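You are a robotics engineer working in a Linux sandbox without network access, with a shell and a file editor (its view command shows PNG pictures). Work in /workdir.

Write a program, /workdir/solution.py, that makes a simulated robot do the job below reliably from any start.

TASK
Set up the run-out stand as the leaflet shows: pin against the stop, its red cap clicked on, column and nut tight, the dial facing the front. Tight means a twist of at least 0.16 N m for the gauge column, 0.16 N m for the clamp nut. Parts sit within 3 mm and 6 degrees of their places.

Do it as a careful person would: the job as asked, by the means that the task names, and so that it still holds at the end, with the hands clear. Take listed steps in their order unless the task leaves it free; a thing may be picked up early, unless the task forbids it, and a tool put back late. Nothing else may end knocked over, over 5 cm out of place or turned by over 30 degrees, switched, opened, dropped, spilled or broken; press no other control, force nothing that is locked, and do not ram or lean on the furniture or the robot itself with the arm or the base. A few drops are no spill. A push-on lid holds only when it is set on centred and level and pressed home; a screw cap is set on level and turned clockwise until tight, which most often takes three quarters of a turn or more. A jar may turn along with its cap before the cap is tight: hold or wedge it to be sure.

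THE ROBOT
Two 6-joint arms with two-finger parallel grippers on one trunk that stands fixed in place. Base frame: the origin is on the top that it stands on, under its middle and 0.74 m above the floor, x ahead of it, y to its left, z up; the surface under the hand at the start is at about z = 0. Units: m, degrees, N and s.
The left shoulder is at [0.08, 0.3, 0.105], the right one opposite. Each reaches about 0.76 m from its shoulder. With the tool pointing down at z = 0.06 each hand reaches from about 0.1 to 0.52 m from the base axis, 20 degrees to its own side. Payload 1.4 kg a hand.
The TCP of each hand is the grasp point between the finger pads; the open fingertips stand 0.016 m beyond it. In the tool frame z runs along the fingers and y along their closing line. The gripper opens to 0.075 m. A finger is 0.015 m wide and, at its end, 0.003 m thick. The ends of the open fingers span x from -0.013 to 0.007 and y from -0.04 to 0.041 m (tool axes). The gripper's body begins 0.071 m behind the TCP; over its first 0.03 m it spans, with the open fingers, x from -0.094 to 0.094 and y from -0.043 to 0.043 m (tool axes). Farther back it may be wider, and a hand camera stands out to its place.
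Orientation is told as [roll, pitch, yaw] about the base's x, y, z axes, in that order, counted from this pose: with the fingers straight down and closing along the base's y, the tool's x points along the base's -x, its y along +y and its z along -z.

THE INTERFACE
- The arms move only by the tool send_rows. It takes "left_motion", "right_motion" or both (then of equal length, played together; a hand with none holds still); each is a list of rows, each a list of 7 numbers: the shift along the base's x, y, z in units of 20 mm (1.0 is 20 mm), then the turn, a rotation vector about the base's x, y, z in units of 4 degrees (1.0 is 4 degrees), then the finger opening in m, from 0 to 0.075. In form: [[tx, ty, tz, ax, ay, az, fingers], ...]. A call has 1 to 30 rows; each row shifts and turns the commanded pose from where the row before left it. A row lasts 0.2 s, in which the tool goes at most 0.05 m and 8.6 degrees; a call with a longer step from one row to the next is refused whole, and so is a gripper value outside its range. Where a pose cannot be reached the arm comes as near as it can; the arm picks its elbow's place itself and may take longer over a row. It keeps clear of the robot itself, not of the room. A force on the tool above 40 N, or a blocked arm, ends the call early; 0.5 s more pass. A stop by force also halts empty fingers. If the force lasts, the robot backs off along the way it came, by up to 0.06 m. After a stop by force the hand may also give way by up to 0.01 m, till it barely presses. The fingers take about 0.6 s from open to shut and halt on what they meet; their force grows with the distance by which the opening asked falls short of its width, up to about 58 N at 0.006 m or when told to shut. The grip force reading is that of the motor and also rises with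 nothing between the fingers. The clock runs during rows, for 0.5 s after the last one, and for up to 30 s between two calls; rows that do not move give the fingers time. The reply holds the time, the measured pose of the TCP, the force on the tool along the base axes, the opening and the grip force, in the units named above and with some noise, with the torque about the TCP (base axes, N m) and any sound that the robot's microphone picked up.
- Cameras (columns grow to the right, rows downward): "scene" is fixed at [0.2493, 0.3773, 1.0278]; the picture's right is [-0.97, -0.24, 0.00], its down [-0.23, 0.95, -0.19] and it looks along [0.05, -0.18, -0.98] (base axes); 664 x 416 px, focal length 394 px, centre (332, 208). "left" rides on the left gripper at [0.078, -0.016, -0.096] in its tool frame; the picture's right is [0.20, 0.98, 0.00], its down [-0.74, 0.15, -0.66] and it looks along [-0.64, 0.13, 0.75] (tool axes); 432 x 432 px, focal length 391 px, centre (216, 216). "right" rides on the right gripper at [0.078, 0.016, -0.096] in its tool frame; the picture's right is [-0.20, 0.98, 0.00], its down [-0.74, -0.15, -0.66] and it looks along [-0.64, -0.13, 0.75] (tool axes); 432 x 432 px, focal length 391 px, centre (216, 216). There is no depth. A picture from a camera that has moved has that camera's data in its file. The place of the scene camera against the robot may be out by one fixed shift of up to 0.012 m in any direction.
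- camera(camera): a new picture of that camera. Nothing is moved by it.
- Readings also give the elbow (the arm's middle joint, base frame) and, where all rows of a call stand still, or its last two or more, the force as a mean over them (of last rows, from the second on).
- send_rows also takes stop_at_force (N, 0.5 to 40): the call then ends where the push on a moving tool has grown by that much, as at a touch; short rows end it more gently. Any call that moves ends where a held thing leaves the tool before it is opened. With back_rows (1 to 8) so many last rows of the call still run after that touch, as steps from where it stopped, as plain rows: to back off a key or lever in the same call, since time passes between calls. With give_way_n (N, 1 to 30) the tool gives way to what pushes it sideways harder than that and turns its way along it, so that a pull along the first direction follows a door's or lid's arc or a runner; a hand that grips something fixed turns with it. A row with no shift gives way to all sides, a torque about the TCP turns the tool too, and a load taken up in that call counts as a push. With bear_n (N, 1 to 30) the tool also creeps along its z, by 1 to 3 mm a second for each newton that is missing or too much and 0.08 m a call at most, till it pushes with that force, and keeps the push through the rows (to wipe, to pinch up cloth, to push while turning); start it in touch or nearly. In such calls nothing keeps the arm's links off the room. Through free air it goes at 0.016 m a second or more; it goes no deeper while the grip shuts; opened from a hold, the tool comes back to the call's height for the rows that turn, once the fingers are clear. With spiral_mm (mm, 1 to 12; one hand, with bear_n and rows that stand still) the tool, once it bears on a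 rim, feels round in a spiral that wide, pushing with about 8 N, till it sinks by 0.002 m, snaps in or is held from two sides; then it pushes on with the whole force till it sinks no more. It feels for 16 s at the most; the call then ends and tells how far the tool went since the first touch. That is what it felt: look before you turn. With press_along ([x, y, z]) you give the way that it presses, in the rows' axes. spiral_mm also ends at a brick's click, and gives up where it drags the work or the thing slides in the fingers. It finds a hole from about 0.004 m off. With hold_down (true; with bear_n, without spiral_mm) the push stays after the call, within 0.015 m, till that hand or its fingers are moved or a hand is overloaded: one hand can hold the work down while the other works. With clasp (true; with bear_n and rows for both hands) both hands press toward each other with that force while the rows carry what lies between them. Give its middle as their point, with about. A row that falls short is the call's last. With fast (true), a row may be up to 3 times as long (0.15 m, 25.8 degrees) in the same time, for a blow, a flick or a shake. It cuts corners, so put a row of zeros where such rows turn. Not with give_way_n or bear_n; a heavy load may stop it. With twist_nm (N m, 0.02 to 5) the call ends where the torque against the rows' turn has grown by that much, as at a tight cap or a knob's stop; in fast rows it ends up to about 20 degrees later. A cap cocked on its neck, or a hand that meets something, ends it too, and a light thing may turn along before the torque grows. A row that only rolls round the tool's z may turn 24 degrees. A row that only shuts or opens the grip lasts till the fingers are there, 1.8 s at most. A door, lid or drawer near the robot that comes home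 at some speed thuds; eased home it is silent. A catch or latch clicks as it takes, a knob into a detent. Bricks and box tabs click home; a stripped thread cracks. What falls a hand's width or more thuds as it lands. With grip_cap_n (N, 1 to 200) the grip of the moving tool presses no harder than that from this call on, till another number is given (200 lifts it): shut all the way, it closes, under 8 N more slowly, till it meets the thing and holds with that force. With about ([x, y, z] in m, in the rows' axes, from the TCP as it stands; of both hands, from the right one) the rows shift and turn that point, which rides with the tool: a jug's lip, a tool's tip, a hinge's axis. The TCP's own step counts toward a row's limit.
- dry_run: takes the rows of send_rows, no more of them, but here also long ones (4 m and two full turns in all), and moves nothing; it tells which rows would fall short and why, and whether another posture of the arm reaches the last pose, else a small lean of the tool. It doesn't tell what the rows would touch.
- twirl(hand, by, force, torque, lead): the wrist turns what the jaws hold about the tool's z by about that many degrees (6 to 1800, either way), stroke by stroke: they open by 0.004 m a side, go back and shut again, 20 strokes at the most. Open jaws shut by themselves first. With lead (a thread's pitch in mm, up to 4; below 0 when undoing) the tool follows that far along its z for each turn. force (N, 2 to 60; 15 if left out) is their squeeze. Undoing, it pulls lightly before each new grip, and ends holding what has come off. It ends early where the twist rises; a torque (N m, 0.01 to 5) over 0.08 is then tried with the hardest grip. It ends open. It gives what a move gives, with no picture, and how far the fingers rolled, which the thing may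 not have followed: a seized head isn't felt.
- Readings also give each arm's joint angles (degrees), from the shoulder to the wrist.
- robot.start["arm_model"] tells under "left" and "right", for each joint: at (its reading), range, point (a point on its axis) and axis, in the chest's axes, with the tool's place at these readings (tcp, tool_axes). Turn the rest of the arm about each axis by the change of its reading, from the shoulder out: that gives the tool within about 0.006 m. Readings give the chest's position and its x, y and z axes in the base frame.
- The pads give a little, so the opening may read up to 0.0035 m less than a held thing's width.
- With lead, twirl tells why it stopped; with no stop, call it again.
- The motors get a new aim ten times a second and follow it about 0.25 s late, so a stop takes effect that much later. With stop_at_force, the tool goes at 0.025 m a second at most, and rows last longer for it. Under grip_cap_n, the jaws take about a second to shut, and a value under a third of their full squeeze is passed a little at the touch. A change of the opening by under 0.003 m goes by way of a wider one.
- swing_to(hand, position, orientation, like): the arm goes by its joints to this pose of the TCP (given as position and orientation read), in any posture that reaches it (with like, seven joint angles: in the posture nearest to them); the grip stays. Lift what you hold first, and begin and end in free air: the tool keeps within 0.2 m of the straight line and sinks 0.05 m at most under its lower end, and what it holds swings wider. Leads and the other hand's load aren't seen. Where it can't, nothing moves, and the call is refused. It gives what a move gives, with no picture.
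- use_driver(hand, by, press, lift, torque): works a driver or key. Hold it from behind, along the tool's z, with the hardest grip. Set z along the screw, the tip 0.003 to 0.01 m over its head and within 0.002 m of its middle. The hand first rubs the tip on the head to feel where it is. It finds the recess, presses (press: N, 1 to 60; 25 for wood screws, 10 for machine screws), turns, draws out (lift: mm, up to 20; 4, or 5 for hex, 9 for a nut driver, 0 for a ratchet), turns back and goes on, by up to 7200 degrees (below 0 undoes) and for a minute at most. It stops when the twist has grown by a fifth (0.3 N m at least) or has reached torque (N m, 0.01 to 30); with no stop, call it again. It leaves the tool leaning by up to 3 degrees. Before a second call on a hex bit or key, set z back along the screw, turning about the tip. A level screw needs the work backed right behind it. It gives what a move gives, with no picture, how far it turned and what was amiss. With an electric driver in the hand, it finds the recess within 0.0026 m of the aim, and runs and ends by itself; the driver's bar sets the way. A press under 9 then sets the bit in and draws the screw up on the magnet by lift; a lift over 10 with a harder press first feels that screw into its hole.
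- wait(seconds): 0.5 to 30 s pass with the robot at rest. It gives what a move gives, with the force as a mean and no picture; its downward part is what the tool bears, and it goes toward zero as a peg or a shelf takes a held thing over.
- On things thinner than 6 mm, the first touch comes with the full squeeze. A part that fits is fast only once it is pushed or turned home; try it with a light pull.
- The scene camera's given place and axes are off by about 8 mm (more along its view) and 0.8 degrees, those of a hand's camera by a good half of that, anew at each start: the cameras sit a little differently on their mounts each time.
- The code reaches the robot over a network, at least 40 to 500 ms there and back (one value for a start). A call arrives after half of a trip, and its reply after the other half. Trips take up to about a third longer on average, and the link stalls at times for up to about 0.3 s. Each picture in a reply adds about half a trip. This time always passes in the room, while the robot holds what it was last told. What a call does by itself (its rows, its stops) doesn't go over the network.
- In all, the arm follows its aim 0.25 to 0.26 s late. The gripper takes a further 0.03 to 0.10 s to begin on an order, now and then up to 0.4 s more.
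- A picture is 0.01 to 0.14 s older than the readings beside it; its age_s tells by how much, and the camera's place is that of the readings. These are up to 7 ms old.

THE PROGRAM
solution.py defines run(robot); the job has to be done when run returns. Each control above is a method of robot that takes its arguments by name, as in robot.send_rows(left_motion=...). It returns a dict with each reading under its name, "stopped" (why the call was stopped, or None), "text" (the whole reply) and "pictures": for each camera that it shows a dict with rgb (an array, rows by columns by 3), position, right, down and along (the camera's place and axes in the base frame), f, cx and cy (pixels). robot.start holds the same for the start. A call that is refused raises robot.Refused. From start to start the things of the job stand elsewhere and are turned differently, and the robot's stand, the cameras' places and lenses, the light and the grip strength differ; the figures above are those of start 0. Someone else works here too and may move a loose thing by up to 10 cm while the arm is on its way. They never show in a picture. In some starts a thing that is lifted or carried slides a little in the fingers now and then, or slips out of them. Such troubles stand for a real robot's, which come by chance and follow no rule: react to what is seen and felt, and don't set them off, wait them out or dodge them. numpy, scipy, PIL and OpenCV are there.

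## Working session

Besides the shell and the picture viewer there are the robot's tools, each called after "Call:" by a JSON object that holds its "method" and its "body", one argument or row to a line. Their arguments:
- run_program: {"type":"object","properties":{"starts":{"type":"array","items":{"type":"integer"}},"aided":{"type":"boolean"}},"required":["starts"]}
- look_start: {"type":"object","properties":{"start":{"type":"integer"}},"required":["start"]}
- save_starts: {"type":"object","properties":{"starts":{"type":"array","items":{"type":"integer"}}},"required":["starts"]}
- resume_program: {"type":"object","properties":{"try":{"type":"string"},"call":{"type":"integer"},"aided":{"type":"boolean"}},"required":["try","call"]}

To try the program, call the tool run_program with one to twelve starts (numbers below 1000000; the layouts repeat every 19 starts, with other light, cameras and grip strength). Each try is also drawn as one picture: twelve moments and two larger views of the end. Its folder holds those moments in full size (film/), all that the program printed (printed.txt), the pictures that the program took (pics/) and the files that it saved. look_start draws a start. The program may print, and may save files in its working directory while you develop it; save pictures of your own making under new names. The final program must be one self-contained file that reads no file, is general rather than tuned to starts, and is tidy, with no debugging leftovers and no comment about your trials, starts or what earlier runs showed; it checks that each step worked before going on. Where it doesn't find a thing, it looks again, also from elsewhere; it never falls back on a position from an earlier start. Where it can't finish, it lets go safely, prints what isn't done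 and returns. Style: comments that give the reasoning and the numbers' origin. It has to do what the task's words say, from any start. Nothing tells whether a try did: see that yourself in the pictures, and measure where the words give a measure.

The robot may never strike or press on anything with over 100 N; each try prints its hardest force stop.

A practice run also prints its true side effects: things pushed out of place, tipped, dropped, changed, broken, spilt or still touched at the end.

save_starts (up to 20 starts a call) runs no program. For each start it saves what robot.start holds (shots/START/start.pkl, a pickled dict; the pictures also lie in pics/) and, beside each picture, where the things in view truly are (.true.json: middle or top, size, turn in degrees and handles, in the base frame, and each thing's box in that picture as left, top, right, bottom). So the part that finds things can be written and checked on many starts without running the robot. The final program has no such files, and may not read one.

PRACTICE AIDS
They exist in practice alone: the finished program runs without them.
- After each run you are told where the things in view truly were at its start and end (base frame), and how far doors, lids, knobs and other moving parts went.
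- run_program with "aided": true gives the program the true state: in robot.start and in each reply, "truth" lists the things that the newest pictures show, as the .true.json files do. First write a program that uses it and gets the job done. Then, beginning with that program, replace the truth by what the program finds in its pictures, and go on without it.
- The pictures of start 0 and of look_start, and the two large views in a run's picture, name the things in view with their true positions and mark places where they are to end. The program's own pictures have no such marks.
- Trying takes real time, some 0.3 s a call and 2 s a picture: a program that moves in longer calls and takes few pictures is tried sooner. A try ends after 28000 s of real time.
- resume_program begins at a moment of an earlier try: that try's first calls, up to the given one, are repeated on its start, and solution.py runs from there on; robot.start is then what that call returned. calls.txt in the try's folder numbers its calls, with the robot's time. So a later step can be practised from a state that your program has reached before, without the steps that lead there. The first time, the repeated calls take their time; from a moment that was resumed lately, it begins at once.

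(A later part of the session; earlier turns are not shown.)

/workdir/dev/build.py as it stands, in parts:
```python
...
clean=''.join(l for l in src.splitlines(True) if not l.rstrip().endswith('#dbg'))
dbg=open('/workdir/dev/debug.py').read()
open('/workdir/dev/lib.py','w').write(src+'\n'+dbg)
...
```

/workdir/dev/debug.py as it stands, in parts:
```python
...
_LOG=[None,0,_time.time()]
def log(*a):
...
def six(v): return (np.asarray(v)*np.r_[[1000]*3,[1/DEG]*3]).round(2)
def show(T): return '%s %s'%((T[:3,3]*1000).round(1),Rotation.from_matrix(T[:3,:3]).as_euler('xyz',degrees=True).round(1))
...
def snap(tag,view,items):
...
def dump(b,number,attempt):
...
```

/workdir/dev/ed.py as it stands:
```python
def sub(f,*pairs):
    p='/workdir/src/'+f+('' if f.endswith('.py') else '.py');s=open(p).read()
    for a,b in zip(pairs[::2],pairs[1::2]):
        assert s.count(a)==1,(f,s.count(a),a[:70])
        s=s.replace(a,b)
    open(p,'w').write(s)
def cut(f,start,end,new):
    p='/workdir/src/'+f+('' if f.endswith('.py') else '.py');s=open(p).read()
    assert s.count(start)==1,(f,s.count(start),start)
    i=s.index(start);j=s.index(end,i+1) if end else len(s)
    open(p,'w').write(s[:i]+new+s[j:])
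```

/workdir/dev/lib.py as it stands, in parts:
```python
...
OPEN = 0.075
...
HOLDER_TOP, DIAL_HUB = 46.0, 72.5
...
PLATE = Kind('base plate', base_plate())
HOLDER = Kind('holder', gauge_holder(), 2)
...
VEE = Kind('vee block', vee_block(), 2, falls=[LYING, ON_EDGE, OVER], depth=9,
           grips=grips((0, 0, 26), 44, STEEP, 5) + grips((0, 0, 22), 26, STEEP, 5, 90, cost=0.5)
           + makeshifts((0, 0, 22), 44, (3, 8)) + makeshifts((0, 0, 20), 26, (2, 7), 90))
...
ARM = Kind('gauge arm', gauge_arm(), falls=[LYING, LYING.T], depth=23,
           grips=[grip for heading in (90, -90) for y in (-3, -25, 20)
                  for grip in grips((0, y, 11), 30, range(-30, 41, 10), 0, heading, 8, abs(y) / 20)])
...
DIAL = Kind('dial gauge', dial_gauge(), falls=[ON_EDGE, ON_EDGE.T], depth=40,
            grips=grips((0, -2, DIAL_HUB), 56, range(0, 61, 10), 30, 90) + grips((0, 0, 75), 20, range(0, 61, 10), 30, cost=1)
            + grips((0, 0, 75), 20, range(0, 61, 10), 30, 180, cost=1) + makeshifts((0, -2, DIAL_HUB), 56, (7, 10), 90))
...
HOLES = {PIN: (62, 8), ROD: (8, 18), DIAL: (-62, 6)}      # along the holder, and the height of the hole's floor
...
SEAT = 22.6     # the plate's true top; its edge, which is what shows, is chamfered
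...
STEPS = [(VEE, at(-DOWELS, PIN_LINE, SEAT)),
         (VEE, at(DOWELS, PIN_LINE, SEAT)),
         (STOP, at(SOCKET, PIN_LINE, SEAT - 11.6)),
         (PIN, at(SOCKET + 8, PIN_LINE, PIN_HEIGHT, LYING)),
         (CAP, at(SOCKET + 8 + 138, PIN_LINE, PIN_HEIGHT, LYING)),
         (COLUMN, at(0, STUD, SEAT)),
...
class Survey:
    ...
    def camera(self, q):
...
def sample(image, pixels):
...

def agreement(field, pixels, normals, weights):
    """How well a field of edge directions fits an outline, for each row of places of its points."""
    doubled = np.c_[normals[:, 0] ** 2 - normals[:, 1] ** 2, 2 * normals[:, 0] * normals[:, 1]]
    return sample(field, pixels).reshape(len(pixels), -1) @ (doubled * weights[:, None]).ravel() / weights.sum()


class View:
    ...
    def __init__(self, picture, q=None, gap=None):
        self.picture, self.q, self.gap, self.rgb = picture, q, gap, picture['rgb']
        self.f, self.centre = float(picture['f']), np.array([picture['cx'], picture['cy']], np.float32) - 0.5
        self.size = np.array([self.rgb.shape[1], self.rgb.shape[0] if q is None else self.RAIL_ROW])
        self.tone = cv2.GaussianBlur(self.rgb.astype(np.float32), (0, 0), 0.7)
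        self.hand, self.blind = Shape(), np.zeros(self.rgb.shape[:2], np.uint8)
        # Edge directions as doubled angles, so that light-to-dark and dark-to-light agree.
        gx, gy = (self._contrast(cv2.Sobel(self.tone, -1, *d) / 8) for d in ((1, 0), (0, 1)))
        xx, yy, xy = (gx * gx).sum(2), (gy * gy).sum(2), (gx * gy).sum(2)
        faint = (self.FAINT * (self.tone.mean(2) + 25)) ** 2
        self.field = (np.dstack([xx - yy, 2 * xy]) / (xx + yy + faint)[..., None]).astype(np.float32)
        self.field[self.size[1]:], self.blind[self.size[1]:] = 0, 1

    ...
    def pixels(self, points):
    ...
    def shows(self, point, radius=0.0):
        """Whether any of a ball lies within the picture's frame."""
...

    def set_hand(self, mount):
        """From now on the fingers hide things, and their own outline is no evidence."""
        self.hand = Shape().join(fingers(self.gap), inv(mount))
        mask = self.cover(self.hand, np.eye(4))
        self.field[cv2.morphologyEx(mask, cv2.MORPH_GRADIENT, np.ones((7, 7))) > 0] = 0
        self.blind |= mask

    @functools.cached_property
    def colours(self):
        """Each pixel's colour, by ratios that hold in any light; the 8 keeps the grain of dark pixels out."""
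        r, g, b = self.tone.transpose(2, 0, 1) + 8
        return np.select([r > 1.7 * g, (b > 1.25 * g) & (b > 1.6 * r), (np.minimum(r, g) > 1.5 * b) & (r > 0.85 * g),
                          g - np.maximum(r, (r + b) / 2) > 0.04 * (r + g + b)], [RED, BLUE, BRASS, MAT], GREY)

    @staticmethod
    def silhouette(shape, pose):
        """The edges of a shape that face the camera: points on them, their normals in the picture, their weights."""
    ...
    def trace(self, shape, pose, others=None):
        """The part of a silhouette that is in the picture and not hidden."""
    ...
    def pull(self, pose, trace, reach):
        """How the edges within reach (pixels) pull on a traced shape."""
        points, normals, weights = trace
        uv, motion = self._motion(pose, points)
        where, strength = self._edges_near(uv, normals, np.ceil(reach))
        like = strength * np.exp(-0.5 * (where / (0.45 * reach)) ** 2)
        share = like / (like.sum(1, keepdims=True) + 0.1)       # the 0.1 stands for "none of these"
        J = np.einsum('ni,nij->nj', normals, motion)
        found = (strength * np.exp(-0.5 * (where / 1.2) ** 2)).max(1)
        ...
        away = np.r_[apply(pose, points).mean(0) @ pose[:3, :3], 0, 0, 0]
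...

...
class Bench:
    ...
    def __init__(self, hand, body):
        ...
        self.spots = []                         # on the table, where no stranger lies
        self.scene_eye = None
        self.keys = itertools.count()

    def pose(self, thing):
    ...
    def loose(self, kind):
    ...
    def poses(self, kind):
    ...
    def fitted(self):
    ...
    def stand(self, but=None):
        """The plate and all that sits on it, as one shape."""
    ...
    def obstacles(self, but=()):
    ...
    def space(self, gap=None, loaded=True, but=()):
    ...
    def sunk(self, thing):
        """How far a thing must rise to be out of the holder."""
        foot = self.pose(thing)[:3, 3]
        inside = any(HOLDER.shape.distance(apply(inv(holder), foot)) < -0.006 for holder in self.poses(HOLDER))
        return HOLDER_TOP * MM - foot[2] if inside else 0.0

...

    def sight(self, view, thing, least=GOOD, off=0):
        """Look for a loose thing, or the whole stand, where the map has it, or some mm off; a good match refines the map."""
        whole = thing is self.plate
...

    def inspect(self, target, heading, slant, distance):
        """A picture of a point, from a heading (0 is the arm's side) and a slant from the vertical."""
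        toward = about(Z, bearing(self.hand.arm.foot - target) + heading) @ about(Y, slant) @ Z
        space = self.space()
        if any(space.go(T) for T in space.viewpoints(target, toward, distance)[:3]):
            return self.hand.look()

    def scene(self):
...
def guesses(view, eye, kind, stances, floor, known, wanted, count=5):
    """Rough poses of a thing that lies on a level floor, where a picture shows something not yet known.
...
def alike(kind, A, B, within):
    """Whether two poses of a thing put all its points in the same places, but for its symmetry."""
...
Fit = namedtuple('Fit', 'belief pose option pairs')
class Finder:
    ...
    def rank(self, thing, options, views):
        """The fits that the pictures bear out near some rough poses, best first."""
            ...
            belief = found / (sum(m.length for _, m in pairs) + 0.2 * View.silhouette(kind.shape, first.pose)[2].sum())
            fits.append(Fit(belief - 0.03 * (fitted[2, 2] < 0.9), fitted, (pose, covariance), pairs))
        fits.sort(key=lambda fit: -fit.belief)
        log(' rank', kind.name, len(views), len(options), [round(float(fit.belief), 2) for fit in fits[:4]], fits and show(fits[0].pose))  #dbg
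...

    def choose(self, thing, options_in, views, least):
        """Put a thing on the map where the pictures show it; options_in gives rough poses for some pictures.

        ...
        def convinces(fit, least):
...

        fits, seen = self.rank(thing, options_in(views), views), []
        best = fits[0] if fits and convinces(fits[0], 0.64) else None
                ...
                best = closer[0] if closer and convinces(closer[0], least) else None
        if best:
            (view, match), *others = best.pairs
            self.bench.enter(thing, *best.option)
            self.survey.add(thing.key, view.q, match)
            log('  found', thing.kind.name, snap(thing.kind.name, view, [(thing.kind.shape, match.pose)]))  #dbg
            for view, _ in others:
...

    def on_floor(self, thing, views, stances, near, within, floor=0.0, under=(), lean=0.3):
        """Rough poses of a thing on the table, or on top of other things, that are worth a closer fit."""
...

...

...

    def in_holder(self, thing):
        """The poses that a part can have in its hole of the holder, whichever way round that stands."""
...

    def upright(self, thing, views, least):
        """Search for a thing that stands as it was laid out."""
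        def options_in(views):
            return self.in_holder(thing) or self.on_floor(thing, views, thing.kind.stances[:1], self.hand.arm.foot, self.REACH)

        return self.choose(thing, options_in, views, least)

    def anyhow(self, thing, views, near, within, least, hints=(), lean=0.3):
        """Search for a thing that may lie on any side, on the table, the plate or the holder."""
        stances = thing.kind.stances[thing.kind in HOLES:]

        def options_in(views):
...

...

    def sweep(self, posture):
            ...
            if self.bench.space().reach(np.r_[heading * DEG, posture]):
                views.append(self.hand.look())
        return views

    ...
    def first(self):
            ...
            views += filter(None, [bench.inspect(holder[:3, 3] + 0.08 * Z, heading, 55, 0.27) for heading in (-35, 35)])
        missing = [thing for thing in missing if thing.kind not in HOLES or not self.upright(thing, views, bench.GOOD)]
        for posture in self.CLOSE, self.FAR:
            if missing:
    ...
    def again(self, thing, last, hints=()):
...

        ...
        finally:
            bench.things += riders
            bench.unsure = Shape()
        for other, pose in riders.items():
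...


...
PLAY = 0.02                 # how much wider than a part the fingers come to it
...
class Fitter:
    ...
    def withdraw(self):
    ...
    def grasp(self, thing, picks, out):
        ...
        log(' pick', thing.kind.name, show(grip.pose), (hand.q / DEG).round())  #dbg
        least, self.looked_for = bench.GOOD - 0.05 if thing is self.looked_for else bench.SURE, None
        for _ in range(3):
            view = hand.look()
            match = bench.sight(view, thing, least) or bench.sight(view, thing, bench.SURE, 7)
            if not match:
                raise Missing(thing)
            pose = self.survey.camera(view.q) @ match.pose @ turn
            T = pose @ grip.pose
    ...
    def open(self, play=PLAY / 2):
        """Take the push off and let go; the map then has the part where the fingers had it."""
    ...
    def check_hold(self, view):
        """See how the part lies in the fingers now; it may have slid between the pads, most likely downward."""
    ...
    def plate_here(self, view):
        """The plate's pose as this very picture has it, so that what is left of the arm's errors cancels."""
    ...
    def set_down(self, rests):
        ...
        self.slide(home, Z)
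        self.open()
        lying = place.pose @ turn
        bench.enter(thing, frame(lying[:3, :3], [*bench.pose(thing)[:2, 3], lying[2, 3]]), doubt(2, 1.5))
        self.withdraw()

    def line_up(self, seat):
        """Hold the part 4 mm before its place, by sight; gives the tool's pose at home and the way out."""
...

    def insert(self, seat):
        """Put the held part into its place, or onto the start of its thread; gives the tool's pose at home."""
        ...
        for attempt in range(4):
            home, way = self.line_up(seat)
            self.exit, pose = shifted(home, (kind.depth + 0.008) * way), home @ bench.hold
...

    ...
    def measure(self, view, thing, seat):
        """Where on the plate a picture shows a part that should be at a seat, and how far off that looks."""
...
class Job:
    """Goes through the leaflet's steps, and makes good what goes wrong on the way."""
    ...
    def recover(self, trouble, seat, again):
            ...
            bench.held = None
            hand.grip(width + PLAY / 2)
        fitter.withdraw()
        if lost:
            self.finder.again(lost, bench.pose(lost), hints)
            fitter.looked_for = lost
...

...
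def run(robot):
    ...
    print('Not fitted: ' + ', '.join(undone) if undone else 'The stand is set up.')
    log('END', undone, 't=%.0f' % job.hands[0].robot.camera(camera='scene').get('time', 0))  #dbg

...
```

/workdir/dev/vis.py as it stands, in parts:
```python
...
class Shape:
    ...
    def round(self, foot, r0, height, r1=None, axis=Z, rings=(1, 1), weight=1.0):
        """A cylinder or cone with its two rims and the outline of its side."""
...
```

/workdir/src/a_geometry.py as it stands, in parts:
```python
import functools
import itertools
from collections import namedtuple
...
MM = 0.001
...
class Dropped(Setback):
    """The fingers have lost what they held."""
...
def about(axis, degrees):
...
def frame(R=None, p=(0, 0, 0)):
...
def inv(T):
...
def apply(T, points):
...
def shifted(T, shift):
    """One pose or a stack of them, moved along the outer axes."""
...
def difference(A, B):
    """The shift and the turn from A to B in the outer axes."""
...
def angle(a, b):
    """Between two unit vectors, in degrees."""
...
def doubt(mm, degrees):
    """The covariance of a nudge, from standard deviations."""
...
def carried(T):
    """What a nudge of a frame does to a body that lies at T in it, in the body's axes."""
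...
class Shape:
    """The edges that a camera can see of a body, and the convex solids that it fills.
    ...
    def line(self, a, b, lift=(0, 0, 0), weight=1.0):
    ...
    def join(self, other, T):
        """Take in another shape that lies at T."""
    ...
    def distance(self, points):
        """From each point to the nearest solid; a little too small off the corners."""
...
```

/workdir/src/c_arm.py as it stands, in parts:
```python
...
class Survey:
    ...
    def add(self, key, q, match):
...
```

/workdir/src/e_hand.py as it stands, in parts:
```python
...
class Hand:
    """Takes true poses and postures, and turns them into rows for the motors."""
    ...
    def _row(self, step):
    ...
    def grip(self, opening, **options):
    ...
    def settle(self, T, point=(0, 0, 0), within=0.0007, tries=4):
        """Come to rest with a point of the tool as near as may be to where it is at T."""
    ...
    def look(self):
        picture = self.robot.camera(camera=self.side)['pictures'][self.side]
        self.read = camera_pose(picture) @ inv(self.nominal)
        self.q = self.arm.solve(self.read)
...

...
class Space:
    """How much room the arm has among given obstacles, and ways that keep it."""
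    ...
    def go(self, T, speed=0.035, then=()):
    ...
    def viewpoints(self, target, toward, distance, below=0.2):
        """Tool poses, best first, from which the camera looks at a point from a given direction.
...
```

```bash
cd /workdir; python - <<'E'
import sys; sys.path.insert(0,'dev')
from ed import *
sub('a_geometry',"import functools\n","import copy\nimport functools\n")
sub('f_bench',
"""        inside = any(HOLDER.shape.distance(apply(inv(holder), foot)) < -0.006 for holder in self.poses(HOLDER))
""","""        inside = any(HOLDER.shape.distance(apply(inv(holder), foot + 0.005 * Z)) < -0.003 for holder in self.poses(HOLDER))
""",
"""    def sight(self, view, thing, least=GOOD, off=0):
""","""    def unexplained(self, view, thing):
        \"\"\"A picture without the edges of the other things on the map, which a lost one might be taken for.\"\"\"
        eye, traces = self.survey.camera(view.q), []
        for other in self.things:
            if other is not thing and other is not self.held and other.seat is None:
                whole = other is self.plate
                shape, screens = self.stand(thing) if whole else other.kind.shape, self.screens(view, [thing, other] + whole * self.fitted())
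                seen = inv(eye) @ self.pose(other)
                if view.shows(apply(seen, other.kind.middle), other.kind.radius):
                    match = other.kind in (PLATE, HOLDER) and view.match(shape, seen, doubt(2, 0.5), screens, 1)
                    seen = match.pose if match and match.score > self.GOOD else seen
                    points, normals, _ = view.trace(shape, seen, screens)
                    traces.append((apply(seen, points), normals))
        return view.without(traces)

    def sight(self, view, thing, least=GOOD, off=0):
""")
sub('d_view',
"""        self.hand, self.blind = Shape(), np.zeros(self.rgb.shape[:2], np.uint8)
""","""        self.hand, self.blind, self.claimed = Shape(), np.zeros(self.rgb.shape[:2], np.uint8), None
""",
"""    @functools.cached_property
""","""    def without(self, traces):
        \"\"\"A copy in which edges at the given points, with the given normals, are spoken for.\"\"\"
        view = copy.copy(self)
        view.claimed = np.zeros_like(self.field)
        for points, normals in traces:
            reach = normals[:, ::-1] * [1, -1] * (0.002 * self.f / points[:, 2:])
            for a, b, direction in zip(self.pixels(points) - reach, self.pixels(points) + reach, doubled(normals)):
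                cv2.line(view.claimed, a.round().astype(int), b.round().astype(int), direction.tolist(), 5)
        view.field = self.field * ((view.claimed * self.field).sum(2) <= 0.7 * np.linalg.norm(self.field, axis=2))[..., None]
        return view

    @functools.cached_property
""",
"""def agreement(field, pixels, normals, weights):
    \"\"\"How well a field of edge directions fits an outline, for each row of places of its points.\"\"\"
    doubled = np.c_[normals[:, 0] ** 2 - normals[:, 1] ** 2, 2 * normals[:, 0] * normals[:, 1]]
    return sample(field, pixels).reshape(len(pixels), -1) @ (doubled * weights[:, None]).ravel() / weights.sum()
""","""def doubled(normals):
    \"\"\"Directions by their doubled angles, so that light-to-dark and dark-to-light agree.\"\"\"
    return np.c_[normals[:, 0] ** 2 - normals[:, 1] ** 2, 2 * normals[:, 0] * normals[:, 1]]


def agreement(field, pixels, normals, weights):
    \"\"\"How well a field of edge directions fits an outline, for each row of places of its points.\"\"\"
    return sample(field, pixels).reshape(len(pixels), -1) @ (doubled(normals) * weights[:, None]).ravel() / weights.sum()
""",
"""        # Edge directions as doubled angles, so that light-to-dark and dark-to-light agree.
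""","""        # The field holds each pixel's edge direction, as a doubled angle.
""",
"""        like = strength * np.exp(""","""        if self.claimed is not None:        # another thing's edge may hide this one, but doesn't speak for it
            taken = (sample(self.claimed, uv[None])[0] * doubled(normals)).sum(1) > 0.7
            strength, weights = strength * ~taken[:, None], weights * np.where(taken, 0.4, 1)
        like = strength * np.exp(""")
E
grep -n "STEP\|rank\|found" runs/020_start14/log.txt | sed -n 1,75p | sed 's/  */ /g; s/\[ /[/g' | cut -c1-100 | awk 'NR<=62' | grep -v found
```

```text
4:[59] rank base plate 3 11 [0.79, 0.75, 0.73, 0.54] [361. -192.3 9.8] [2.8 0.5 -33.4]
11:[69] rank holder 9 11 [0.66, 0.46] [184.6 53.3 0.1] [0.5 -0.5 128.3]
15:[70] rank end stop 9 5 [0.68, 0.42] [24.4 -103.2 -0.3] [0.2 0.1 53.6]
18:[71] rank height sleeve 9 2 [0.77, 0.75] [567.9 -408.1 -3. ] [0.1 0.4 0.1]
19:[71] rank red cap 9 2 [0.68] [397.7 -398.1 -0.1] [-0.1 -0.2 0. ]
22:[92] rank gauge arm 9 11 [0.75, 0.49, 0.46] [338.5 -443. -0.1] [0.2 0.1 -138.5]
26:[108] rank vee block 9 11 [0.72, 0.66, 0.46, 0.45] [256.9 -75.4 0.2] [-0.3 0. 138.4]
30:[120] rank vee block 9 11 [0.66, 0.49, 0.46, 0.45] [163.5 -81.8 0.1] [0.4 -0.2 73.5]
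34:[121] rank gauge column 9 11 [0.59, 0.49, 0.43] [522.6 -269.4 -0.5] [-0.2 -0. -0. ]
35:[134] rank gauge column 1 3 [0.5] [525. -267.4 -3.1] [0. 0.8 1.8]
36:[137] rank gauge column 1 5 [] []
37:[138] rank clamp nut 11 11 [0.75, 0.4, 0.26, 0.22] [452.2 -359.2 0.1] [0. -0. -0.]
41:[145] rank test pin 13 2 [0.62] [224. 5. 8.1] [0.9 0.8 -52. ]
42:[147] rank test pin 1 3 [0.57] [225.1 4.5 7.4] [-1.3 -0. -52.1]
44:[152] rank dial gauge 14 24 [0.79, 0.59, 0.42, 0.39] [146.2 99.9 5.3] [-0.9 0.9 -39.9]
48:[153] rank guide rod 14 2 [0.61] [189.5 46.6 18. ] [-0.3 0.4 -51.9]
49:[157] rank guide rod 1 3 [0.43] [192.7 46.7 17.9] [-0.8 0.5 -52.2]
50:[172] rank height sleeve 9 0 [] []
51:[173] rank gauge column 9 11 [] []
52:[173] rank guide rod 9 2 [] []
54:[187] rank height sleeve 8 2 [0.78, 0.56] [567.7 -407.4 -1. ] [-0.1 0.4 -0.4]
55:[189] rank gauge column 8 11 [0.63] [526. -267.5 -1.1] [-0.2 0.3 0.3]
56:[192] rank gauge column 1 2 [0.53] [527.5 -266.9 -2.1] [-0.1 0.8 0.4]
57:[192] rank guide rod 9 2 [0.56] [191.6 45.2 17.6] [-0. 0.2 -52. ]
58:[195] rank guide rod 1 3 [0.44] [194.4 45.7 18.1] [-1. 0.5 -52.2]
59:[197] rank height sleeve 34 6 [0.86, 0.84, 0.81, 0.78] [570.8 -409.8 -5.4] [0.1 0.7 -0.1]
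63:[200] rank gauge column 34 11 [0.59] [530. -267. -0.4] [-0.1 0.1 0. ]
64:[205] rank gauge column 1 2 [0.54] [530.5 -265.8 -0.1] [-0.2 -0. -0. ]
66:[205] rank guide rod 35 2 [0.54] [190.1 48.2 18.8] [-0. 0.5 -52. ]
67:[208] rank guide rod 1 3 [0.43] [195.1 47.3 19. ] [-1.2 1. -50.4]
68:[262] rank guide rod 36 35 [0.54, 0.48, 0.46, 0.44] [190.1 48.2 18.8] [-0. 0.5 -52. ]
69:[274] rank guide rod 1 13 [0.41, 0.34, 0.32] [194.9 46.9 18.7] [-1.1 0.6 -52.3]
70:[279] rank guide rod 1 8 [0.53, 0.52, 0.5, 0.49] [297.1 -262.6 27.7] [-177.7 89.7 -32.9]
81:[297] STEP 0 vee block t=242
119:[341] STEP 1 vee block t=298
127:[355] STEP 1 vee block the part has slipped out of the fingers t=316
128:[388] rank vee block 2 48 [0.63, 0.5, 0.45, 0.44] [204. -99.8 -0.3] [0.2 0.1 83.3]
129:[408] rank vee block 1 27 [0.55, 0.41, 0.37, 0.31] [205.9 -97.1 0.6] [0.5 -0.4 83.9]
130:[482] rank vee block 6 62 [0.67, 0.57, 0.35] [205.9 -97.1 0.6] [0.5 -0.4 83.9]
156:[541] STEP 2 end stop t=461
188:[602] STEP 3 test pin t=517
217:[655] STEP 4 red cap t=566
261:[765] STEP 5 gauge column t=664
294:[954] STEP 6 height sleeve t=850
333:[1020] STEP 7 guide rod t=910
338:[1032] STEP 7 guide rod the guide rod is not where it was t=927
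339:[1045] rank guide rod 2 12 [0.52, 0.52, 0.52, 0.51] [349.4 -298.1 27.7] [-176.8 89.9 -31.4]
340:[1049] rank guide rod 1 8 [0.64, 0.63, 0.62, 0.62] [342.3 -292.2 27.5] [167.4 89.9 -47.4]
```

```bash
cd /workdir; python - <<'E'
import sys; sys.path.insert(0,'dev')
from ed import *
sub('f_bench',
"""        space = self.space()
        if any(space.go(T) for T in space.viewpoints(target, toward, distance)[:3]):
            return self.hand.look()
""","""        if any(self.space().go(T) for T in self.space(OPEN).viewpoints(target, toward, distance)[:3]):
            return self.wide_look()

    def wide_look(self):
        if not self.held and self.hand.opening < OPEN:      # open fingers hide less
            self.hand.grip(OPEN)
        return self.hand.look()
""",
"""        self.scene_eye = None
""","""        self.phantoms = []                      # things and poses at which they were sought in vain
        self.scene_eye = None
""")
sub('g_finder',
"""                views.append(self.hand.look())
""","""                views.append(self.bench.wide_look())
""",
"""            fits.append(Fit(belief - 0.03 * (fitted[2, 2] < 0.9), fitted, (pose, covariance), pairs))
""","""            belief -= 0.06 * sum(other is thing and alike(kind, fitted, phantom, 0.008) for other, phantom in self.bench.phantoms)
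            fits.append(Fit(belief - 0.03 * (fitted[2, 2] < 0.9), fitted, (pose, covariance), pairs))
""")
cut('g_finder',"        fits, seen = self.rank(thing, options_in(views), views), []","        if best:\n","""        def ranked(views, *options):
            views = [self.bench.unexplained(view, thing) for view in views]
            return self.rank(thing, [*options, *options_in(views)], views)

        fits, seen = ranked(views), []
        best = fits[0] if fits and convinces(fits[0], 0.64) else None
        for fit in fits:
            middle = apply(fit.pose, thing.kind.middle)
            if not best and len(seen) < 2 and all(np.linalg.norm(middle - other) > 0.05 for other in seen):
                seen.append(middle)
                close = list(filter(None, [self.bench.inspect(middle, side, 40, 0.19 + thing.kind.radius) for side in (-40, 40)]))
                views += close
                closer = ranked(close, fit.option) if close else [fit]
                best = closer[0] if closer and convinces(closer[0], least) else None
""")
cut('g_finder',"    def on_floor(self","    def in_holder(self",'''    def on_floors(self, thing, views, stances, near, within, floors=((0, None),), lean=0.3):
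        """Rough poses of a thing that are worth a closer fit; a floor is a height and the thing that it is the top of."""
        found, options = [], []
        for floor, under in floors:
            def wanted(spots, floor=floor, under=under):
                ok = np.linalg.norm((spots - near)[:, :2], axis=1) < within
                if under:
                    ok &= under.kind.shape.distance(apply(inv(self.bench.pose(under)), spots * [1, 1, 0] + 0.8 * floor * Z)) < 0
                return ok

            known = self.bench.obstacles([thing, under])
            for view in views:
                found += guesses(view, self.survey.camera(view.q), thing.kind, stances, floor, known, wanted, 4 + len(stances))
        for _, pose, rough in sorted(found, key=lambda guess: -guess[0]):
            if len(options) < 8 + 3 * len(stances) and not any(alike(thing.kind, pose, other, 2 * rough) for other, _ in options):
                spread = doubt([1.5 * rough / MM, 1.5 * rough / MM, 0.3 + 0.6 * lean], [lean, lean, 4])
                to_part = carried(frame(pose[:3, :3], -pose[:3, :3] @ thing.kind.middle))
                options.append((pose, to_part @ spread @ to_part.T))
        return options

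''')
sub('g_finder',"self.on_floor(thing, views, thing.kind.stances[:1]","self.on_floors(thing, views, thing.kind.stances[:1]")
cut('g_finder',"        stances = thing.kind.stances[thing.kind in HOLES:]\n","        return self.choose(thing, options_in, views, least)\n\n    def sweep","""        stances, floors = thing.kind.stances[thing.kind in HOLES:], [(0, None)]
        for kind, top in ((PLATE, SEAT), (HOLDER, HOLDER_TOP)) if thing.kind.grips else ():
            floors += [(MM * top, other) for other in self.bench.loose(kind)]

        def options_in(views):
            return [*hints, *self.in_holder(thing), *self.on_floors(thing, views, stances, near, within, floors, lean)]

""")
sub('g_finder',"or not self.upright(thing, views, bench.GOOD)]\n        for posture","or not self.upright(thing, views, bench.GOOD - 0.05)]\n        for posture")
sub('h_fitter',
"""        least, self.looked_for = bench.GOOD - 0.05 if thing is self.looked_for else bench.SURE, None
        for _ in range(3):
            view = hand.look()
            match =""","""        least, self.looked_for = bench.GOOD - 0.05 if thing is self.looked_for else bench.SURE, None
        for _ in range(3):
            view = hand.look()
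            if bench.sunk(thing) and any(bench.sight(view, holder) for holder in bench.loose(HOLDER)):
                least = bench.FAINT     # upright steel mirrors the mat, but the holder tells where it is
            view = bench.unexplained(view, thing)
            match =""")
sub('i_job',"""            hand.grip(width + PLAY / 2)
""","""            hand.grip(width + PLAY / 2)
        elif lost in bench.things:
            bench.phantoms.append((lost, bench.pose(lost)))
""")
E
cat > dev/x_drop.py <<'E'

# dev only: let go of the part in mid-carry, to exercise the recovery
import random as _random
_DROP=dict(done=set(),job=None)
_reach=Space.reach; _must=Hand.must; _row=Hand._row; _step=Job.step
def _step2(self,number):
    _DROP['job']=self;_DROP['n']=number
    return _step(self,number)
def _reach2(self,goal,speed=0.035,then=()):
    n=_DROP.get('n')
    self.hand.doom=self.load is not None and n not in _DROP['done'] and n in DROP_STEPS and _random.random()<DROP_P
    try: return _reach(self,goal,speed,then)
    finally: self.hand.doom=False
def _must2(self,postures,**o):
    if getattr(self,'doom',False) and len(postures)>4:
        _DROP['done'].add(_DROP['n']);self.doom=False
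        k=_random.randint(2,len(postures)-2);self.count=k;w=self.width
        _must(self,postures[:k+4],**o);self.count=None
        log('  INDUCED',k,len(postures),show(self.tool))
        self.width=None;self.grip(w+0.012);self.width=w
        raise Dropped('induced')
    return _must(self,postures,**o)
def _row2(self,step):
    if getattr(self,'count',None) is not None:
        self.count-=1
        if self.count==0: self.opening=min(OPEN,self.width+0.012)
    return _row(self,step)
Space.reach=_reach2;Hand.must=_must2;Hand._row=_row2;Job.step=_step2
DROP_STEPS=range(11);DROP_P=0.6
E
cat >> dev/debug.py <<'E'
_TRUE={}
_NAMES={'test pin':'stepped test pin','red cap':'turning cap','base plate':'stand base','holder':'gauge holder'}
def note_truth(reply):
    L=reply.get('truth') or []
    L=L['things'] if isinstance(L,dict) else L
    for n in {t['name'] for t in L}: _TRUE[n]=[(t['centre'],t['yaw'],t['tilt']) for t in L if t['name']==n]
    return L
def true(kind): return _TRUE.get(_NAMES.get(kind.name,kind.name))
_VIEWS=[]
def keep(b,thing,views,last,hints):
    s=b.survey
    _pickle.dump(dict(side=b.hand.side,start={k:v for k,v in b.hand.robot.start.items()},q=b.hand.q,errors=s.errors,mount=s.mount,kind=thing.kind.name,last=last,hints=hints,true=true(thing.kind),
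      things=[(t.kind.name,b.pose(t),t.seat) for t in b.things if t is not thing],views=[(v.picture,v.q,v.gap) for v in views[:12]]),open('lost_%03d.pkl'%_LOG[1],'wb'))
E
python - <<'E'
import sys; sys.path.insert(0,'/workdir/dev')
from ed import *
sub('e_hand',"""        picture = self.robot.camera(camera=self.side)['pictures'][self.side]
""","""        reply = self.robot.camera(camera=self.side)
        note_truth(reply)  #dbg
        picture = reply['pictures'][self.side]
""")
sub('g_finder',"""            log('  found', thing.kind.name, snap(""","""            log('  found', thing.kind.name, (1000 * apply(best.pose, thing.kind.middle)).round(), 'TRUE', true(thing.kind), snap(""",
"""            bench.things += riders
""","""            log('  truly', true(thing.kind)); keep(bench, thing, views, last, hints)  #dbg
            bench.things += riders
""")
E
python dev/build.py --lib; grep -n "def view_doubt" -B32 -A12 src/c_arm.py | sed -n 1,10p >/dev/null; ls dev/t1*.py
```

```text
dev/t1.py
dev/t10.py
dev/t11.py
dev/t12.py
dev/t13.py
dev/t14.py
dev/t15.py
dev/t16.py
dev/t17.py
dev/t18.py
dev/t19.py
```

```bash
cd /workdir; python - <<'E'
import sys; sys.path.insert(0,'/workdir/dev')
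from ed import *
cut('h_fitter',"    def line_up(self, seat):","    def insert(self",'''    def swing(self, view):
        """How far to the side the gauge arm's front hole lies; the arm has some degrees of play round the column."""
        seat = dict(STEPS)[ARM]
        seen = self.measure(view, next(thing for thing in self.bench.fitted() if thing.kind is ARM), seat)[0]
        return 0 if seen is None else apply(seen, [0, -0.04, 0.016])[0]

    def line_up(self, seat, gap, within=0.0015):
        """Hold the part at a gap before its place, by sight; gives the tool's pose at home and the way out."""
        bench, hand, kind = self.bench, self.hand, self.bench.held.kind
        for _ in range(5):
            view = hand.look()
            self.check_hold(view)
            plate, aside = self.plate_here(view), self.swing(view) if kind is DIAL and gap > kind.depth else 0
            home, way = plate @ shifted(seat, aside * X) @ inv(bench.hold), plate[:3, :3] @ kind.way
            near = shifted(home, gap * way)
            miss = difference(hand.tool @ bench.hold, near @ bench.hold)
            log('  miss', six(miss), 'aside %.1f' % (aside / MM))  #dbg
            hand.settle(near, bench.hold[:3, 3])
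            if np.linalg.norm(miss[:3]) < within:
                break
        return home, way

''')
sub('h_fitter',"home, way = self.line_up(seat)","home, way = self.line_up(seat, kind.depth + 0.004)",
"""                self.open()
        self.withdraw()
        self.confirm""","""                if kind is DIAL:        # the hand centres the play of dial and gauge arm before it lets go
                    self.line_up(seat, 0.0005, 0.0012)
                self.open()
        self.withdraw()
        self.confirm""")
sub('i_job',"""    log('END', undone, 't=%.0f' % job.hands[0].robot.camera(camera='scene').get('time', 0))  #dbg""","""    log('END', undone, judge(job))  #dbg""")
E
cat >> dev/debug.py <<'E'
def judge(job):
    for c in ('scene',job.bench.hand.side): note_truth(job.robot.camera(camera=c))
    if not true(PLATE): return ''
    c,yaw,_=true(PLATE)[0];P=frame(about(Z,yaw),[c[0],c[1],0]);out=[]
    for kind,seat in STEPS:
        want=apply(seat,kind.middle)
        for c,y,t in true(kind) or []:
            d=(apply(inv(P),np.array(c))-want)*1000
            if np.linalg.norm(d)<40: out.append('%s %.1f%s'%(kind.name.split()[0 if kind in(DIAL,VEE) else 1],np.linalg.norm(d),'/%d/%d'%((y-yaw+180)%360-180,t) if kind in(ARM,DIAL) else ''))
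    return 't=%.0f '%job.bench.hand.reply['time']+', '.join(out)
E
python dev/build.py dev/x_drop.py; python -c "import solution"; free -m | head -2
```

```text
               total        used        free      shared  buff/cache   available
Mem:            3987         364        3560          13         287        3622
```

Call:
{"method": "run_program", "body": {
  "starts": [0,2,3,6,10,14],
  "aided": true
}}

```text
start 0: the program ran to its end; ended at 2798 s after 1449 calls; force stops 0; side effects: none; picture: runs/021_start0/film.png
truly, at the start (base frame, m): stand base middle [0.325, 0.173, 0.016], turned -108.0 degrees; vee block middle [0.261, 0.344, 0.02], turned -147.0 degrees; vee block middle [0.321, 0.44, 0.02], turned -16.0 degrees; end stop middle [0.414, 0.373, 0.031], turned -122.0 degrees; stepped test pin middle [0.549, 0.313, 0.083], turned -104.0 degrees; guide rod middle [0.562, 0.365, 0.065], turned -104.0 degrees; height sleeve middle [0.261, -0.055, 0.025], turned -171.0 degrees; gauge arm middle [0.106, 0.077, 0.008], turned 132.0 degrees; dial gauge middle [0.578, 0.433, 0.061], turned -92.0 degrees; turning cap middle [0.144, 0.002, 0.009], turned -136.0 degrees; gauge column middle [0.226, 0.0, 0.045], turned -128.0 degrees; clamp nut middle [0.182, 0.055, 0.01], turned -149.0 degrees; gauge holder middle [0.564, 0.373, 0.023], turned -104.0 degrees; marker pen middle [0.262, -0.346, 0.009], turned -165.0 degrees; leaflet middle [0.607, 0.029, 0.133], turned -135.0 degrees
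truly, at the end (base frame, m): stand base middle [0.325, 0.173, 0.016], turned -108.0 degrees; vee block middle [0.307, 0.226, 0.043], turned 72.0 degrees; vee block middle [0.279, 0.141, 0.043], turned -108.0 degrees; end stop middle [0.319, 0.265, 0.042], turned -108.0 degrees; stepped test pin middle [0.294, 0.187, 0.059], turned 162.0 degrees; guide rod middle [0.333, 0.171, 0.058], turned -139.0 degrees; gauge arm middle [0.331, 0.171, 0.096], turned -108.0 degrees; dial gauge middle [0.578, 0.433, 0.061], turned -92.0 degrees; turning cap middle [0.272, 0.119, 0.059], turned 162.0 degrees; gauge column middle [0.367, 0.159, 0.068], turned -26.0 degrees; clamp nut middle [0.228, 0.038, 0.013], turned -148.0 degrees; marker pen middle [0.262, -0.346, 0.009], turned -165.0 degrees; worn wheel middle [-0.12, -0.474, 0.007], turned -135.0 degrees
vee block: induced
red cap: induced
red cap: the red cap is not to be found
red cap: the red cap is not where it was
red cap: the red cap is not where it was
gauge arm: induced
clamp nut: the clamp nut is not where it was
clamp nut: induced
clamp nut: the clamp nut is not to be found
clamp nut: the clamp nut is not where it was
clamp nut: the clamp nut is not to be found
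clamp nut: the clamp nut is not where it was
clamp nut: the clamp nut is not to be found
clamp nut: the clamp nut is not where it was
clamp nut: the clamp nut is not to be found
clamp nut: the clamp nut is not where it was
gave up on the clamp nut
Not fitted: clamp nut, dial gauge

start 2: the program ran to its end; ended at 657 s after 388 calls; force stops 0; side effects: none; picture: runs/021_start2/film.png
truly, at the start (base frame, m): stand base middle [0.321, 0.173, 0.016], turned -112.0 degrees; vee block middle [0.295, 0.39, 0.02], turned -127.0 degrees; vee block middle [0.341, 0.502, 0.02], turned -85.0 degrees; end stop middle [0.427, 0.51, 0.031], turned -93.0 degrees; stepped test pin middle [0.563, 0.254, 0.083], turned -125.0 degrees; guide rod middle [0.594, 0.298, 0.065], turned -125.0 degrees; height sleeve middle [0.114, 0.053, 0.025], turned -108.0 degrees; gauge arm middle [0.128, 0.182, 0.008], turned 127.0 degrees; dial gauge middle [0.634, 0.355, 0.061], turned -113.0 degrees; turning cap middle [0.053, 0.107, 0.009], turned -169.0 degrees; clamp nut middle [0.159, 0.108, 0.01], turned -159.0 degrees; marker pen middle [0.262, -0.346, 0.009], turned -165.0 degrees; gauge holder middle [0.599, 0.304, 0.023], turned -125.0 degrees; leaflet middle [0.583, 0.024, 0.133], turned -141.0 degrees
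truly, at the end (base frame, m): stand base middle [0.321, 0.173, 0.016], turned -112.0 degrees; vee block middle [0.306, 0.227, 0.043], turned 69.0 degrees; vee block middle [0.272, 0.144, 0.043], turned 68.0 degrees; end stop middle [0.32, 0.264, 0.042], turned -22.0 degrees; stepped test pin middle [0.403, 0.151, 0.006], turned 168.0 degrees; guide rod middle [0.594, 0.298, 0.065], turned -125.0 degrees; height sleeve middle [0.114, 0.053, 0.025], turned -108.0 degrees; gauge arm middle [0.128, 0.182, 0.008], turned 127.0 degrees; dial gauge middle [0.634, 0.355, 0.061], turned -113.0 degrees; gauge column middle [0.296, -0.023, 0.045], turned -130.0 degrees; clamp nut middle [0.159, 0.108, 0.01], turned -159.0 degrees; marker pen middle [0.262, -0.346, 0.009], turned -165.0 degrees; worn wheel middle [-0.12, -0.474, 0.007], turned -135.0 degrees; gauge holder middle [0.599, 0.304, 0.023], turned -125.0 degrees
vee block: induced
end stop: induced
test pin: induced
test pin: the arm cannot get at the test pin
test pin: the arm cannot get at the test pin
test pin: the arm cannot get at the test pin
test pin: the arm cannot get at the test pin
test pin: the arm cannot get at the test pin
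test pin: the arm cannot get at the test pin
test pin: the arm cannot get at the test pin
test pin: the arm cannot get at the test pin
test pin: the arm cannot get at the test pin
gave up on the test pin
Not fitted: test pin, red cap, gauge column, height sleeve, guide rod, gauge arm, clamp nut, dial gauge

start 3: the program ran to its end; ended at 566 s after 303 calls; force stops 0; side effects: ro stop is still touched; picture: runs/021_start3/film.png
truly, at the start (base frame, m): stand base middle [0.289, 0.195, 0.016], turned -125.0 degrees; vee block middle [0.429, 0.274, 0.02], turned -160.0 degrees; vee block middle [0.425, 0.417, 0.02], turned -39.0 degrees; end stop middle [0.43, 0.537, 0.031], turned -159.0 degrees; stepped test pin middle [0.467, 0.15, 0.083], turned -124.0 degrees; guide rod middle [0.497, 0.195, 0.065], turned -124.0 degrees; height sleeve middle [0.339, -0.036, 0.025], turned -122.0 degrees; gauge arm middle [0.074, 0.136, 0.008], turned 105.0 degrees; dial gauge middle [0.536, 0.253, 0.061], turned -112.0 degrees; turning cap middle [0.217, -0.037, 0.009], turned -152.0 degrees; gauge column middle [0.381, 0.006, 0.045], turned -119.0 degrees; clamp nut middle [0.222, 0.041, 0.01], turned -145.0 degrees; marker pen middle [0.262, -0.346, 0.009], turned -165.0 degrees; gauge holder middle [0.502, 0.201, 0.023], turned -124.0 degrees; leaflet middle [0.562, -0.004, 0.133], turned -133.0 degrees
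truly, at the end (base frame, m): stand base middle [0.289, 0.195, 0.016], turned -125.0 degrees; vee block middle [0.287, 0.251, 0.043], turned -126.0 degrees; vee block middle [0.235, 0.177, 0.043], turned 55.0 degrees; end stop middle [0.378, 0.476, 0.019], turned 163.0 degrees; stepped test pin middle [0.467, 0.15, 0.083], turned -124.0 degrees; guide rod middle [0.497, 0.195, 0.065], turned -124.0 degrees; height sleeve middle [0.339, -0.036, 0.025], turned -122.0 degrees; gauge arm middle [0.074, 0.136, 0.008], turned 105.0 degrees; dial gauge middle [0.536, 0.253, 0.061], turned -112.0 degrees; turning cap middle [0.217, -0.037, 0.009], turned -152.0 degrees; gauge column middle [0.381, 0.006, 0.045], turned -119.0 degrees; clamp nut middle [0.222, 0.041, 0.01], turned -145.0 degrees; marker pen middle [0.262, -0.346, 0.009], turned -165.0 degrees; gauge holder middle [0.502, 0.201, 0.023], turned -124.0 degrees; worn wheel middle [-0.12, -0.474, 0.007], turned -135.0 degrees
end stop: induced
end stop: the arm cannot bring the end stop to its place
end stop: the arm cannot bring the end stop to its place
end stop: the arm cannot bring the end stop to its place
end stop: the arm cannot bring the end stop to its place
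end stop: the arm cannot bring the end stop to its place
end stop: the arm cannot bring the end stop to its place
end stop: the arm cannot bring the end stop to its place
end stop: the arm cannot bring the end stop to its place
end stop: the arm cannot bring the end stop to its place
gave up on the end stop
the arm cannot bring the end stop to its place
Not fitted: end stop, test pin, red cap, gauge column, height sleeve, guide rod, gauge arm, clamp nut, dial gauge

start 6: the program ran to its end; ended at 1101 s after 608 calls; force stops 0; side effects: ro pin is still touched; picture: runs/021_start6/film.png
truly, at the start (base frame, m): stand base middle [0.318, 0.183, 0.016], turned -135.0 degrees; vee block middle [0.358, 0.395, 0.02], turned -108.0 degrees; vee block middle [0.441, 0.372, 0.02], turned -24.0 degrees; stepped test pin middle [0.486, 0.24, 0.083], turned -144.0 degrees; guide rod middle [0.53, 0.272, 0.065], turned -144.0 degrees; height sleeve middle [0.238, -0.017, 0.025], turned -151.0 degrees; gauge arm middle [0.059, 0.104, 0.008], turned 109.0 degrees; dial gauge middle [0.587, 0.313, 0.061], turned -132.0 degrees; turning cap middle [0.121, 0.0, 0.009], turned -148.0 degrees; gauge column middle [0.316, 0.017, 0.045], turned -161.0 degrees; clamp nut middle [0.137, 0.19, 0.01], turned -135.0 degrees; marker pen middle [0.262, -0.346, 0.009], turned -165.0 degrees; gauge holder middle [0.536, 0.276, 0.023], turned -144.0 degrees; leaflet middle [0.545, 0.007, 0.133], turned -126.0 degrees
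truly, at the end (base frame, m): stand base middle [0.318, 0.183, 0.016], turned -135.0 degrees; vee block middle [0.325, 0.239, 0.043], turned -135.0 degrees; vee block middle [0.262, 0.175, 0.043], turned 45.0 degrees; stepped test pin middle [0.298, 0.214, 0.07], turned 136.0 degrees; guide rod middle [0.53, 0.272, 0.065], turned -144.0 degrees; height sleeve middle [0.238, -0.017, 0.025], turned -151.0 degrees; gauge arm middle [0.059, 0.104, 0.008], turned 109.0 degrees; dial gauge middle [0.587, 0.313, 0.061], turned -132.0 degrees; turning cap middle [0.121, 0.0, 0.009], turned -148.0 degrees; gauge column middle [0.316, 0.017, 0.045], turned -161.0 degrees; clamp nut middle [0.137, 0.19, 0.01], turned -135.0 degrees; marker pen middle [0.262, -0.346, 0.009], turned -165.0 degrees; gauge holder middle [0.536, 0.276, 0.023], turned -144.0 degrees; leaflet middle [0.545, 0.007, 0.133], turned -126.0 degrees
vee block: induced
vee block: the arm did not get through: left hand out of reach, approached as far as the ar
test pin: induced
test pin: the arm did not get through: left hand out of reach, approached as far as the ar
test pin: the arm cannot bring the test pin to its place
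test pin: the arm cannot bring the test pin to its place
test pin: the arm cannot bring the test pin to its place
test pin: the arm cannot bring the test pin to its place
test pin: the arm cannot bring the test pin to its place
test pin: the arm cannot bring the test pin to its place
test pin: the arm cannot bring the test pin to its place
test pin: the arm cannot bring the test pin to its place
gave up on the test pin
the arm cannot bring the test pin to its place
Not fitted: test pin, red cap, gauge column, height sleeve, guide rod, gauge arm, clamp nut, dial gauge

start 10: the program ran to its end; ended at 1272 s after 821 calls; force stops 0; side effects: none; picture: runs/021_start10/film.png
truly, at the start (base frame, m): stand base middle [0.393, -0.176, 0.016], turned -67.0 degrees; vee block middle [0.178, -0.145, 0.02], turned -2.0 degrees; vee block middle [0.112, -0.169, 0.02], turned 55.0 degrees; end stop middle [0.145, 0.042, 0.031], turned -72.0 degrees; stepped test pin middle [0.298, -0.022, 0.083], turned -59.0 degrees; guide rod middle [0.27, 0.025, 0.065], turned -59.0 degrees; height sleeve middle [0.648, -0.25, 0.025], turned -26.0 degrees; gauge arm middle [0.371, -0.408, 0.008], turned -168.0 degrees; dial gauge middle [0.234, 0.085, 0.061], turned -47.0 degrees; turning cap middle [0.512, -0.423, 0.009], turned -17.0 degrees; gauge column middle [0.556, -0.277, 0.045], turned -29.0 degrees; clamp nut middle [0.454, -0.365, 0.01], turned -67.0 degrees; gauge holder middle [0.266, 0.032, 0.023], turned -59.0 degrees; leaflet middle [0.584, 0.016, 0.133], turned -42.0 degrees; insulating tape middle [0.057, 0.594, 0.01], turned -45.0 degrees
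truly, at the end (base frame, m): stand base middle [0.393, -0.176, 0.016], turned -67.0 degrees; vee block middle [0.344, -0.148, 0.043], turned 113.0 degrees; vee block middle [0.379, -0.231, 0.043], turned -67.0 degrees; end stop middle [0.328, -0.111, 0.042], turned -157.0 degrees; stepped test pin middle [0.361, -0.187, 0.059], turned 23.0 degrees; guide rod middle [0.4, -0.173, 0.058], turned -95.0 degrees; height sleeve middle [0.434, -0.159, 0.065], turned -5.0 degrees; gauge arm middle [0.437, -0.195, 0.038], turned -85.0 degrees; dial gauge middle [0.234, 0.085, 0.061], turned -47.0 degrees; turning cap middle [0.389, -0.253, 0.059], turned -157.0 degrees; gauge column middle [0.433, -0.159, 0.068], turned 47.0 degrees; clamp nut middle [0.454, -0.365, 0.01], turned -67.0 degrees; gauge holder middle [0.266, 0.032, 0.023], turned -59.0 degrees
vee block: induced
vee block: induced
end stop: induced
test pin: induced
gauge arm: induced
gauge arm: the arm cannot get at the gauge arm
gauge arm: the arm cannot get at the gauge arm
gauge arm: the arm cannot get at the gauge arm
gauge arm: the arm cannot get at the gauge arm
gauge arm: the arm cannot get at the gauge arm
gauge arm: the arm cannot get at the gauge arm
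gauge arm: the arm cannot get at the gauge arm
gauge arm: the arm cannot get at the gauge arm
gauge arm: the arm cannot get at the gauge arm
gave up on the gauge arm
Not fitted: gauge arm, clamp nut, dial gauge

start 14: the program ran to its end; ended at 1783 s after 1167 calls; force stops 0; side effects: none; picture: runs/021_start14/film.png
truly, at the start (base frame, m): stand base middle [0.358, -0.204, 0.016], turned -34.0 degrees; vee block middle [0.26, -0.072, 0.02], turned -40.0 degrees; vee block middle [0.168, -0.08, 0.02], turned 75.0 degrees; end stop middle [0.03, -0.104, 0.031], turned -36.0 degrees; stepped test pin middle [0.228, 0.005, 0.083], turned -51.0 degrees; guide rod middle [0.194, 0.047, 0.065], turned -51.0 degrees; height sleeve middle [0.579, -0.399, 0.025], turned -70.0 degrees; gauge arm middle [0.352, -0.438, 0.008], turned -138.0 degrees; dial gauge middle [0.15, 0.102, 0.061], turned -39.0 degrees; turning cap middle [0.411, -0.392, 0.009], turned -64.0 degrees; gauge column middle [0.537, -0.259, 0.045], turned -60.0 degrees; clamp nut middle [0.467, -0.351, 0.01], turned -52.0 degrees; gauge holder middle [0.189, 0.053, 0.023], turned -51.0 degrees; leaflet middle [0.632, -0.048, 0.133], turned -59.0 degrees
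truly, at the end (base frame, m): stand base middle [0.358, -0.204, 0.016], turned -34.0 degrees; vee block middle [0.302, -0.207, 0.043], turned 146.0 degrees; vee block middle [0.377, -0.257, 0.043], turned -34.0 degrees; end stop middle [0.269, -0.184, 0.042], turned -124.0 degrees; stepped test pin middle [0.337, -0.23, 0.059], turned -124.0 degrees; guide rod middle [0.363, -0.197, 0.058], turned -2.0 degrees; gauge arm middle [0.362, -0.198, 0.097], turned -34.0 degrees; dial gauge middle [0.274, 0.078, 0.01], turned 141.0 degrees; turning cap middle [0.397, -0.27, 0.059], turned -124.0 degrees; gauge column middle [0.383, -0.167, 0.068], turned 26.0 degrees; clamp nut middle [0.383, -0.167, 0.116], turned -66.0 degrees; gauge holder middle [0.189, 0.053, 0.023], turned -51.0 degrees
vee block: induced
vee block: induced
height sleeve: induced
guide rod: induced
gauge arm: induced
dial gauge: induced
dial gauge: the arm cannot get at the dial gauge
dial gauge: the arm cannot get at the dial gauge
dial gauge: the arm cannot get at the dial gauge
dial gauge: the arm cannot get at the dial gauge
dial gauge: the arm cannot get at the dial gauge
dial gauge: the arm cannot get at the dial gauge
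dial gauge: the arm cannot get at the dial gauge
dial gauge: the arm cannot get at the dial gauge
dial gauge: the arm cannot get at the dial gauge
gave up on the dial gauge
Not fitted: dial gauge
```

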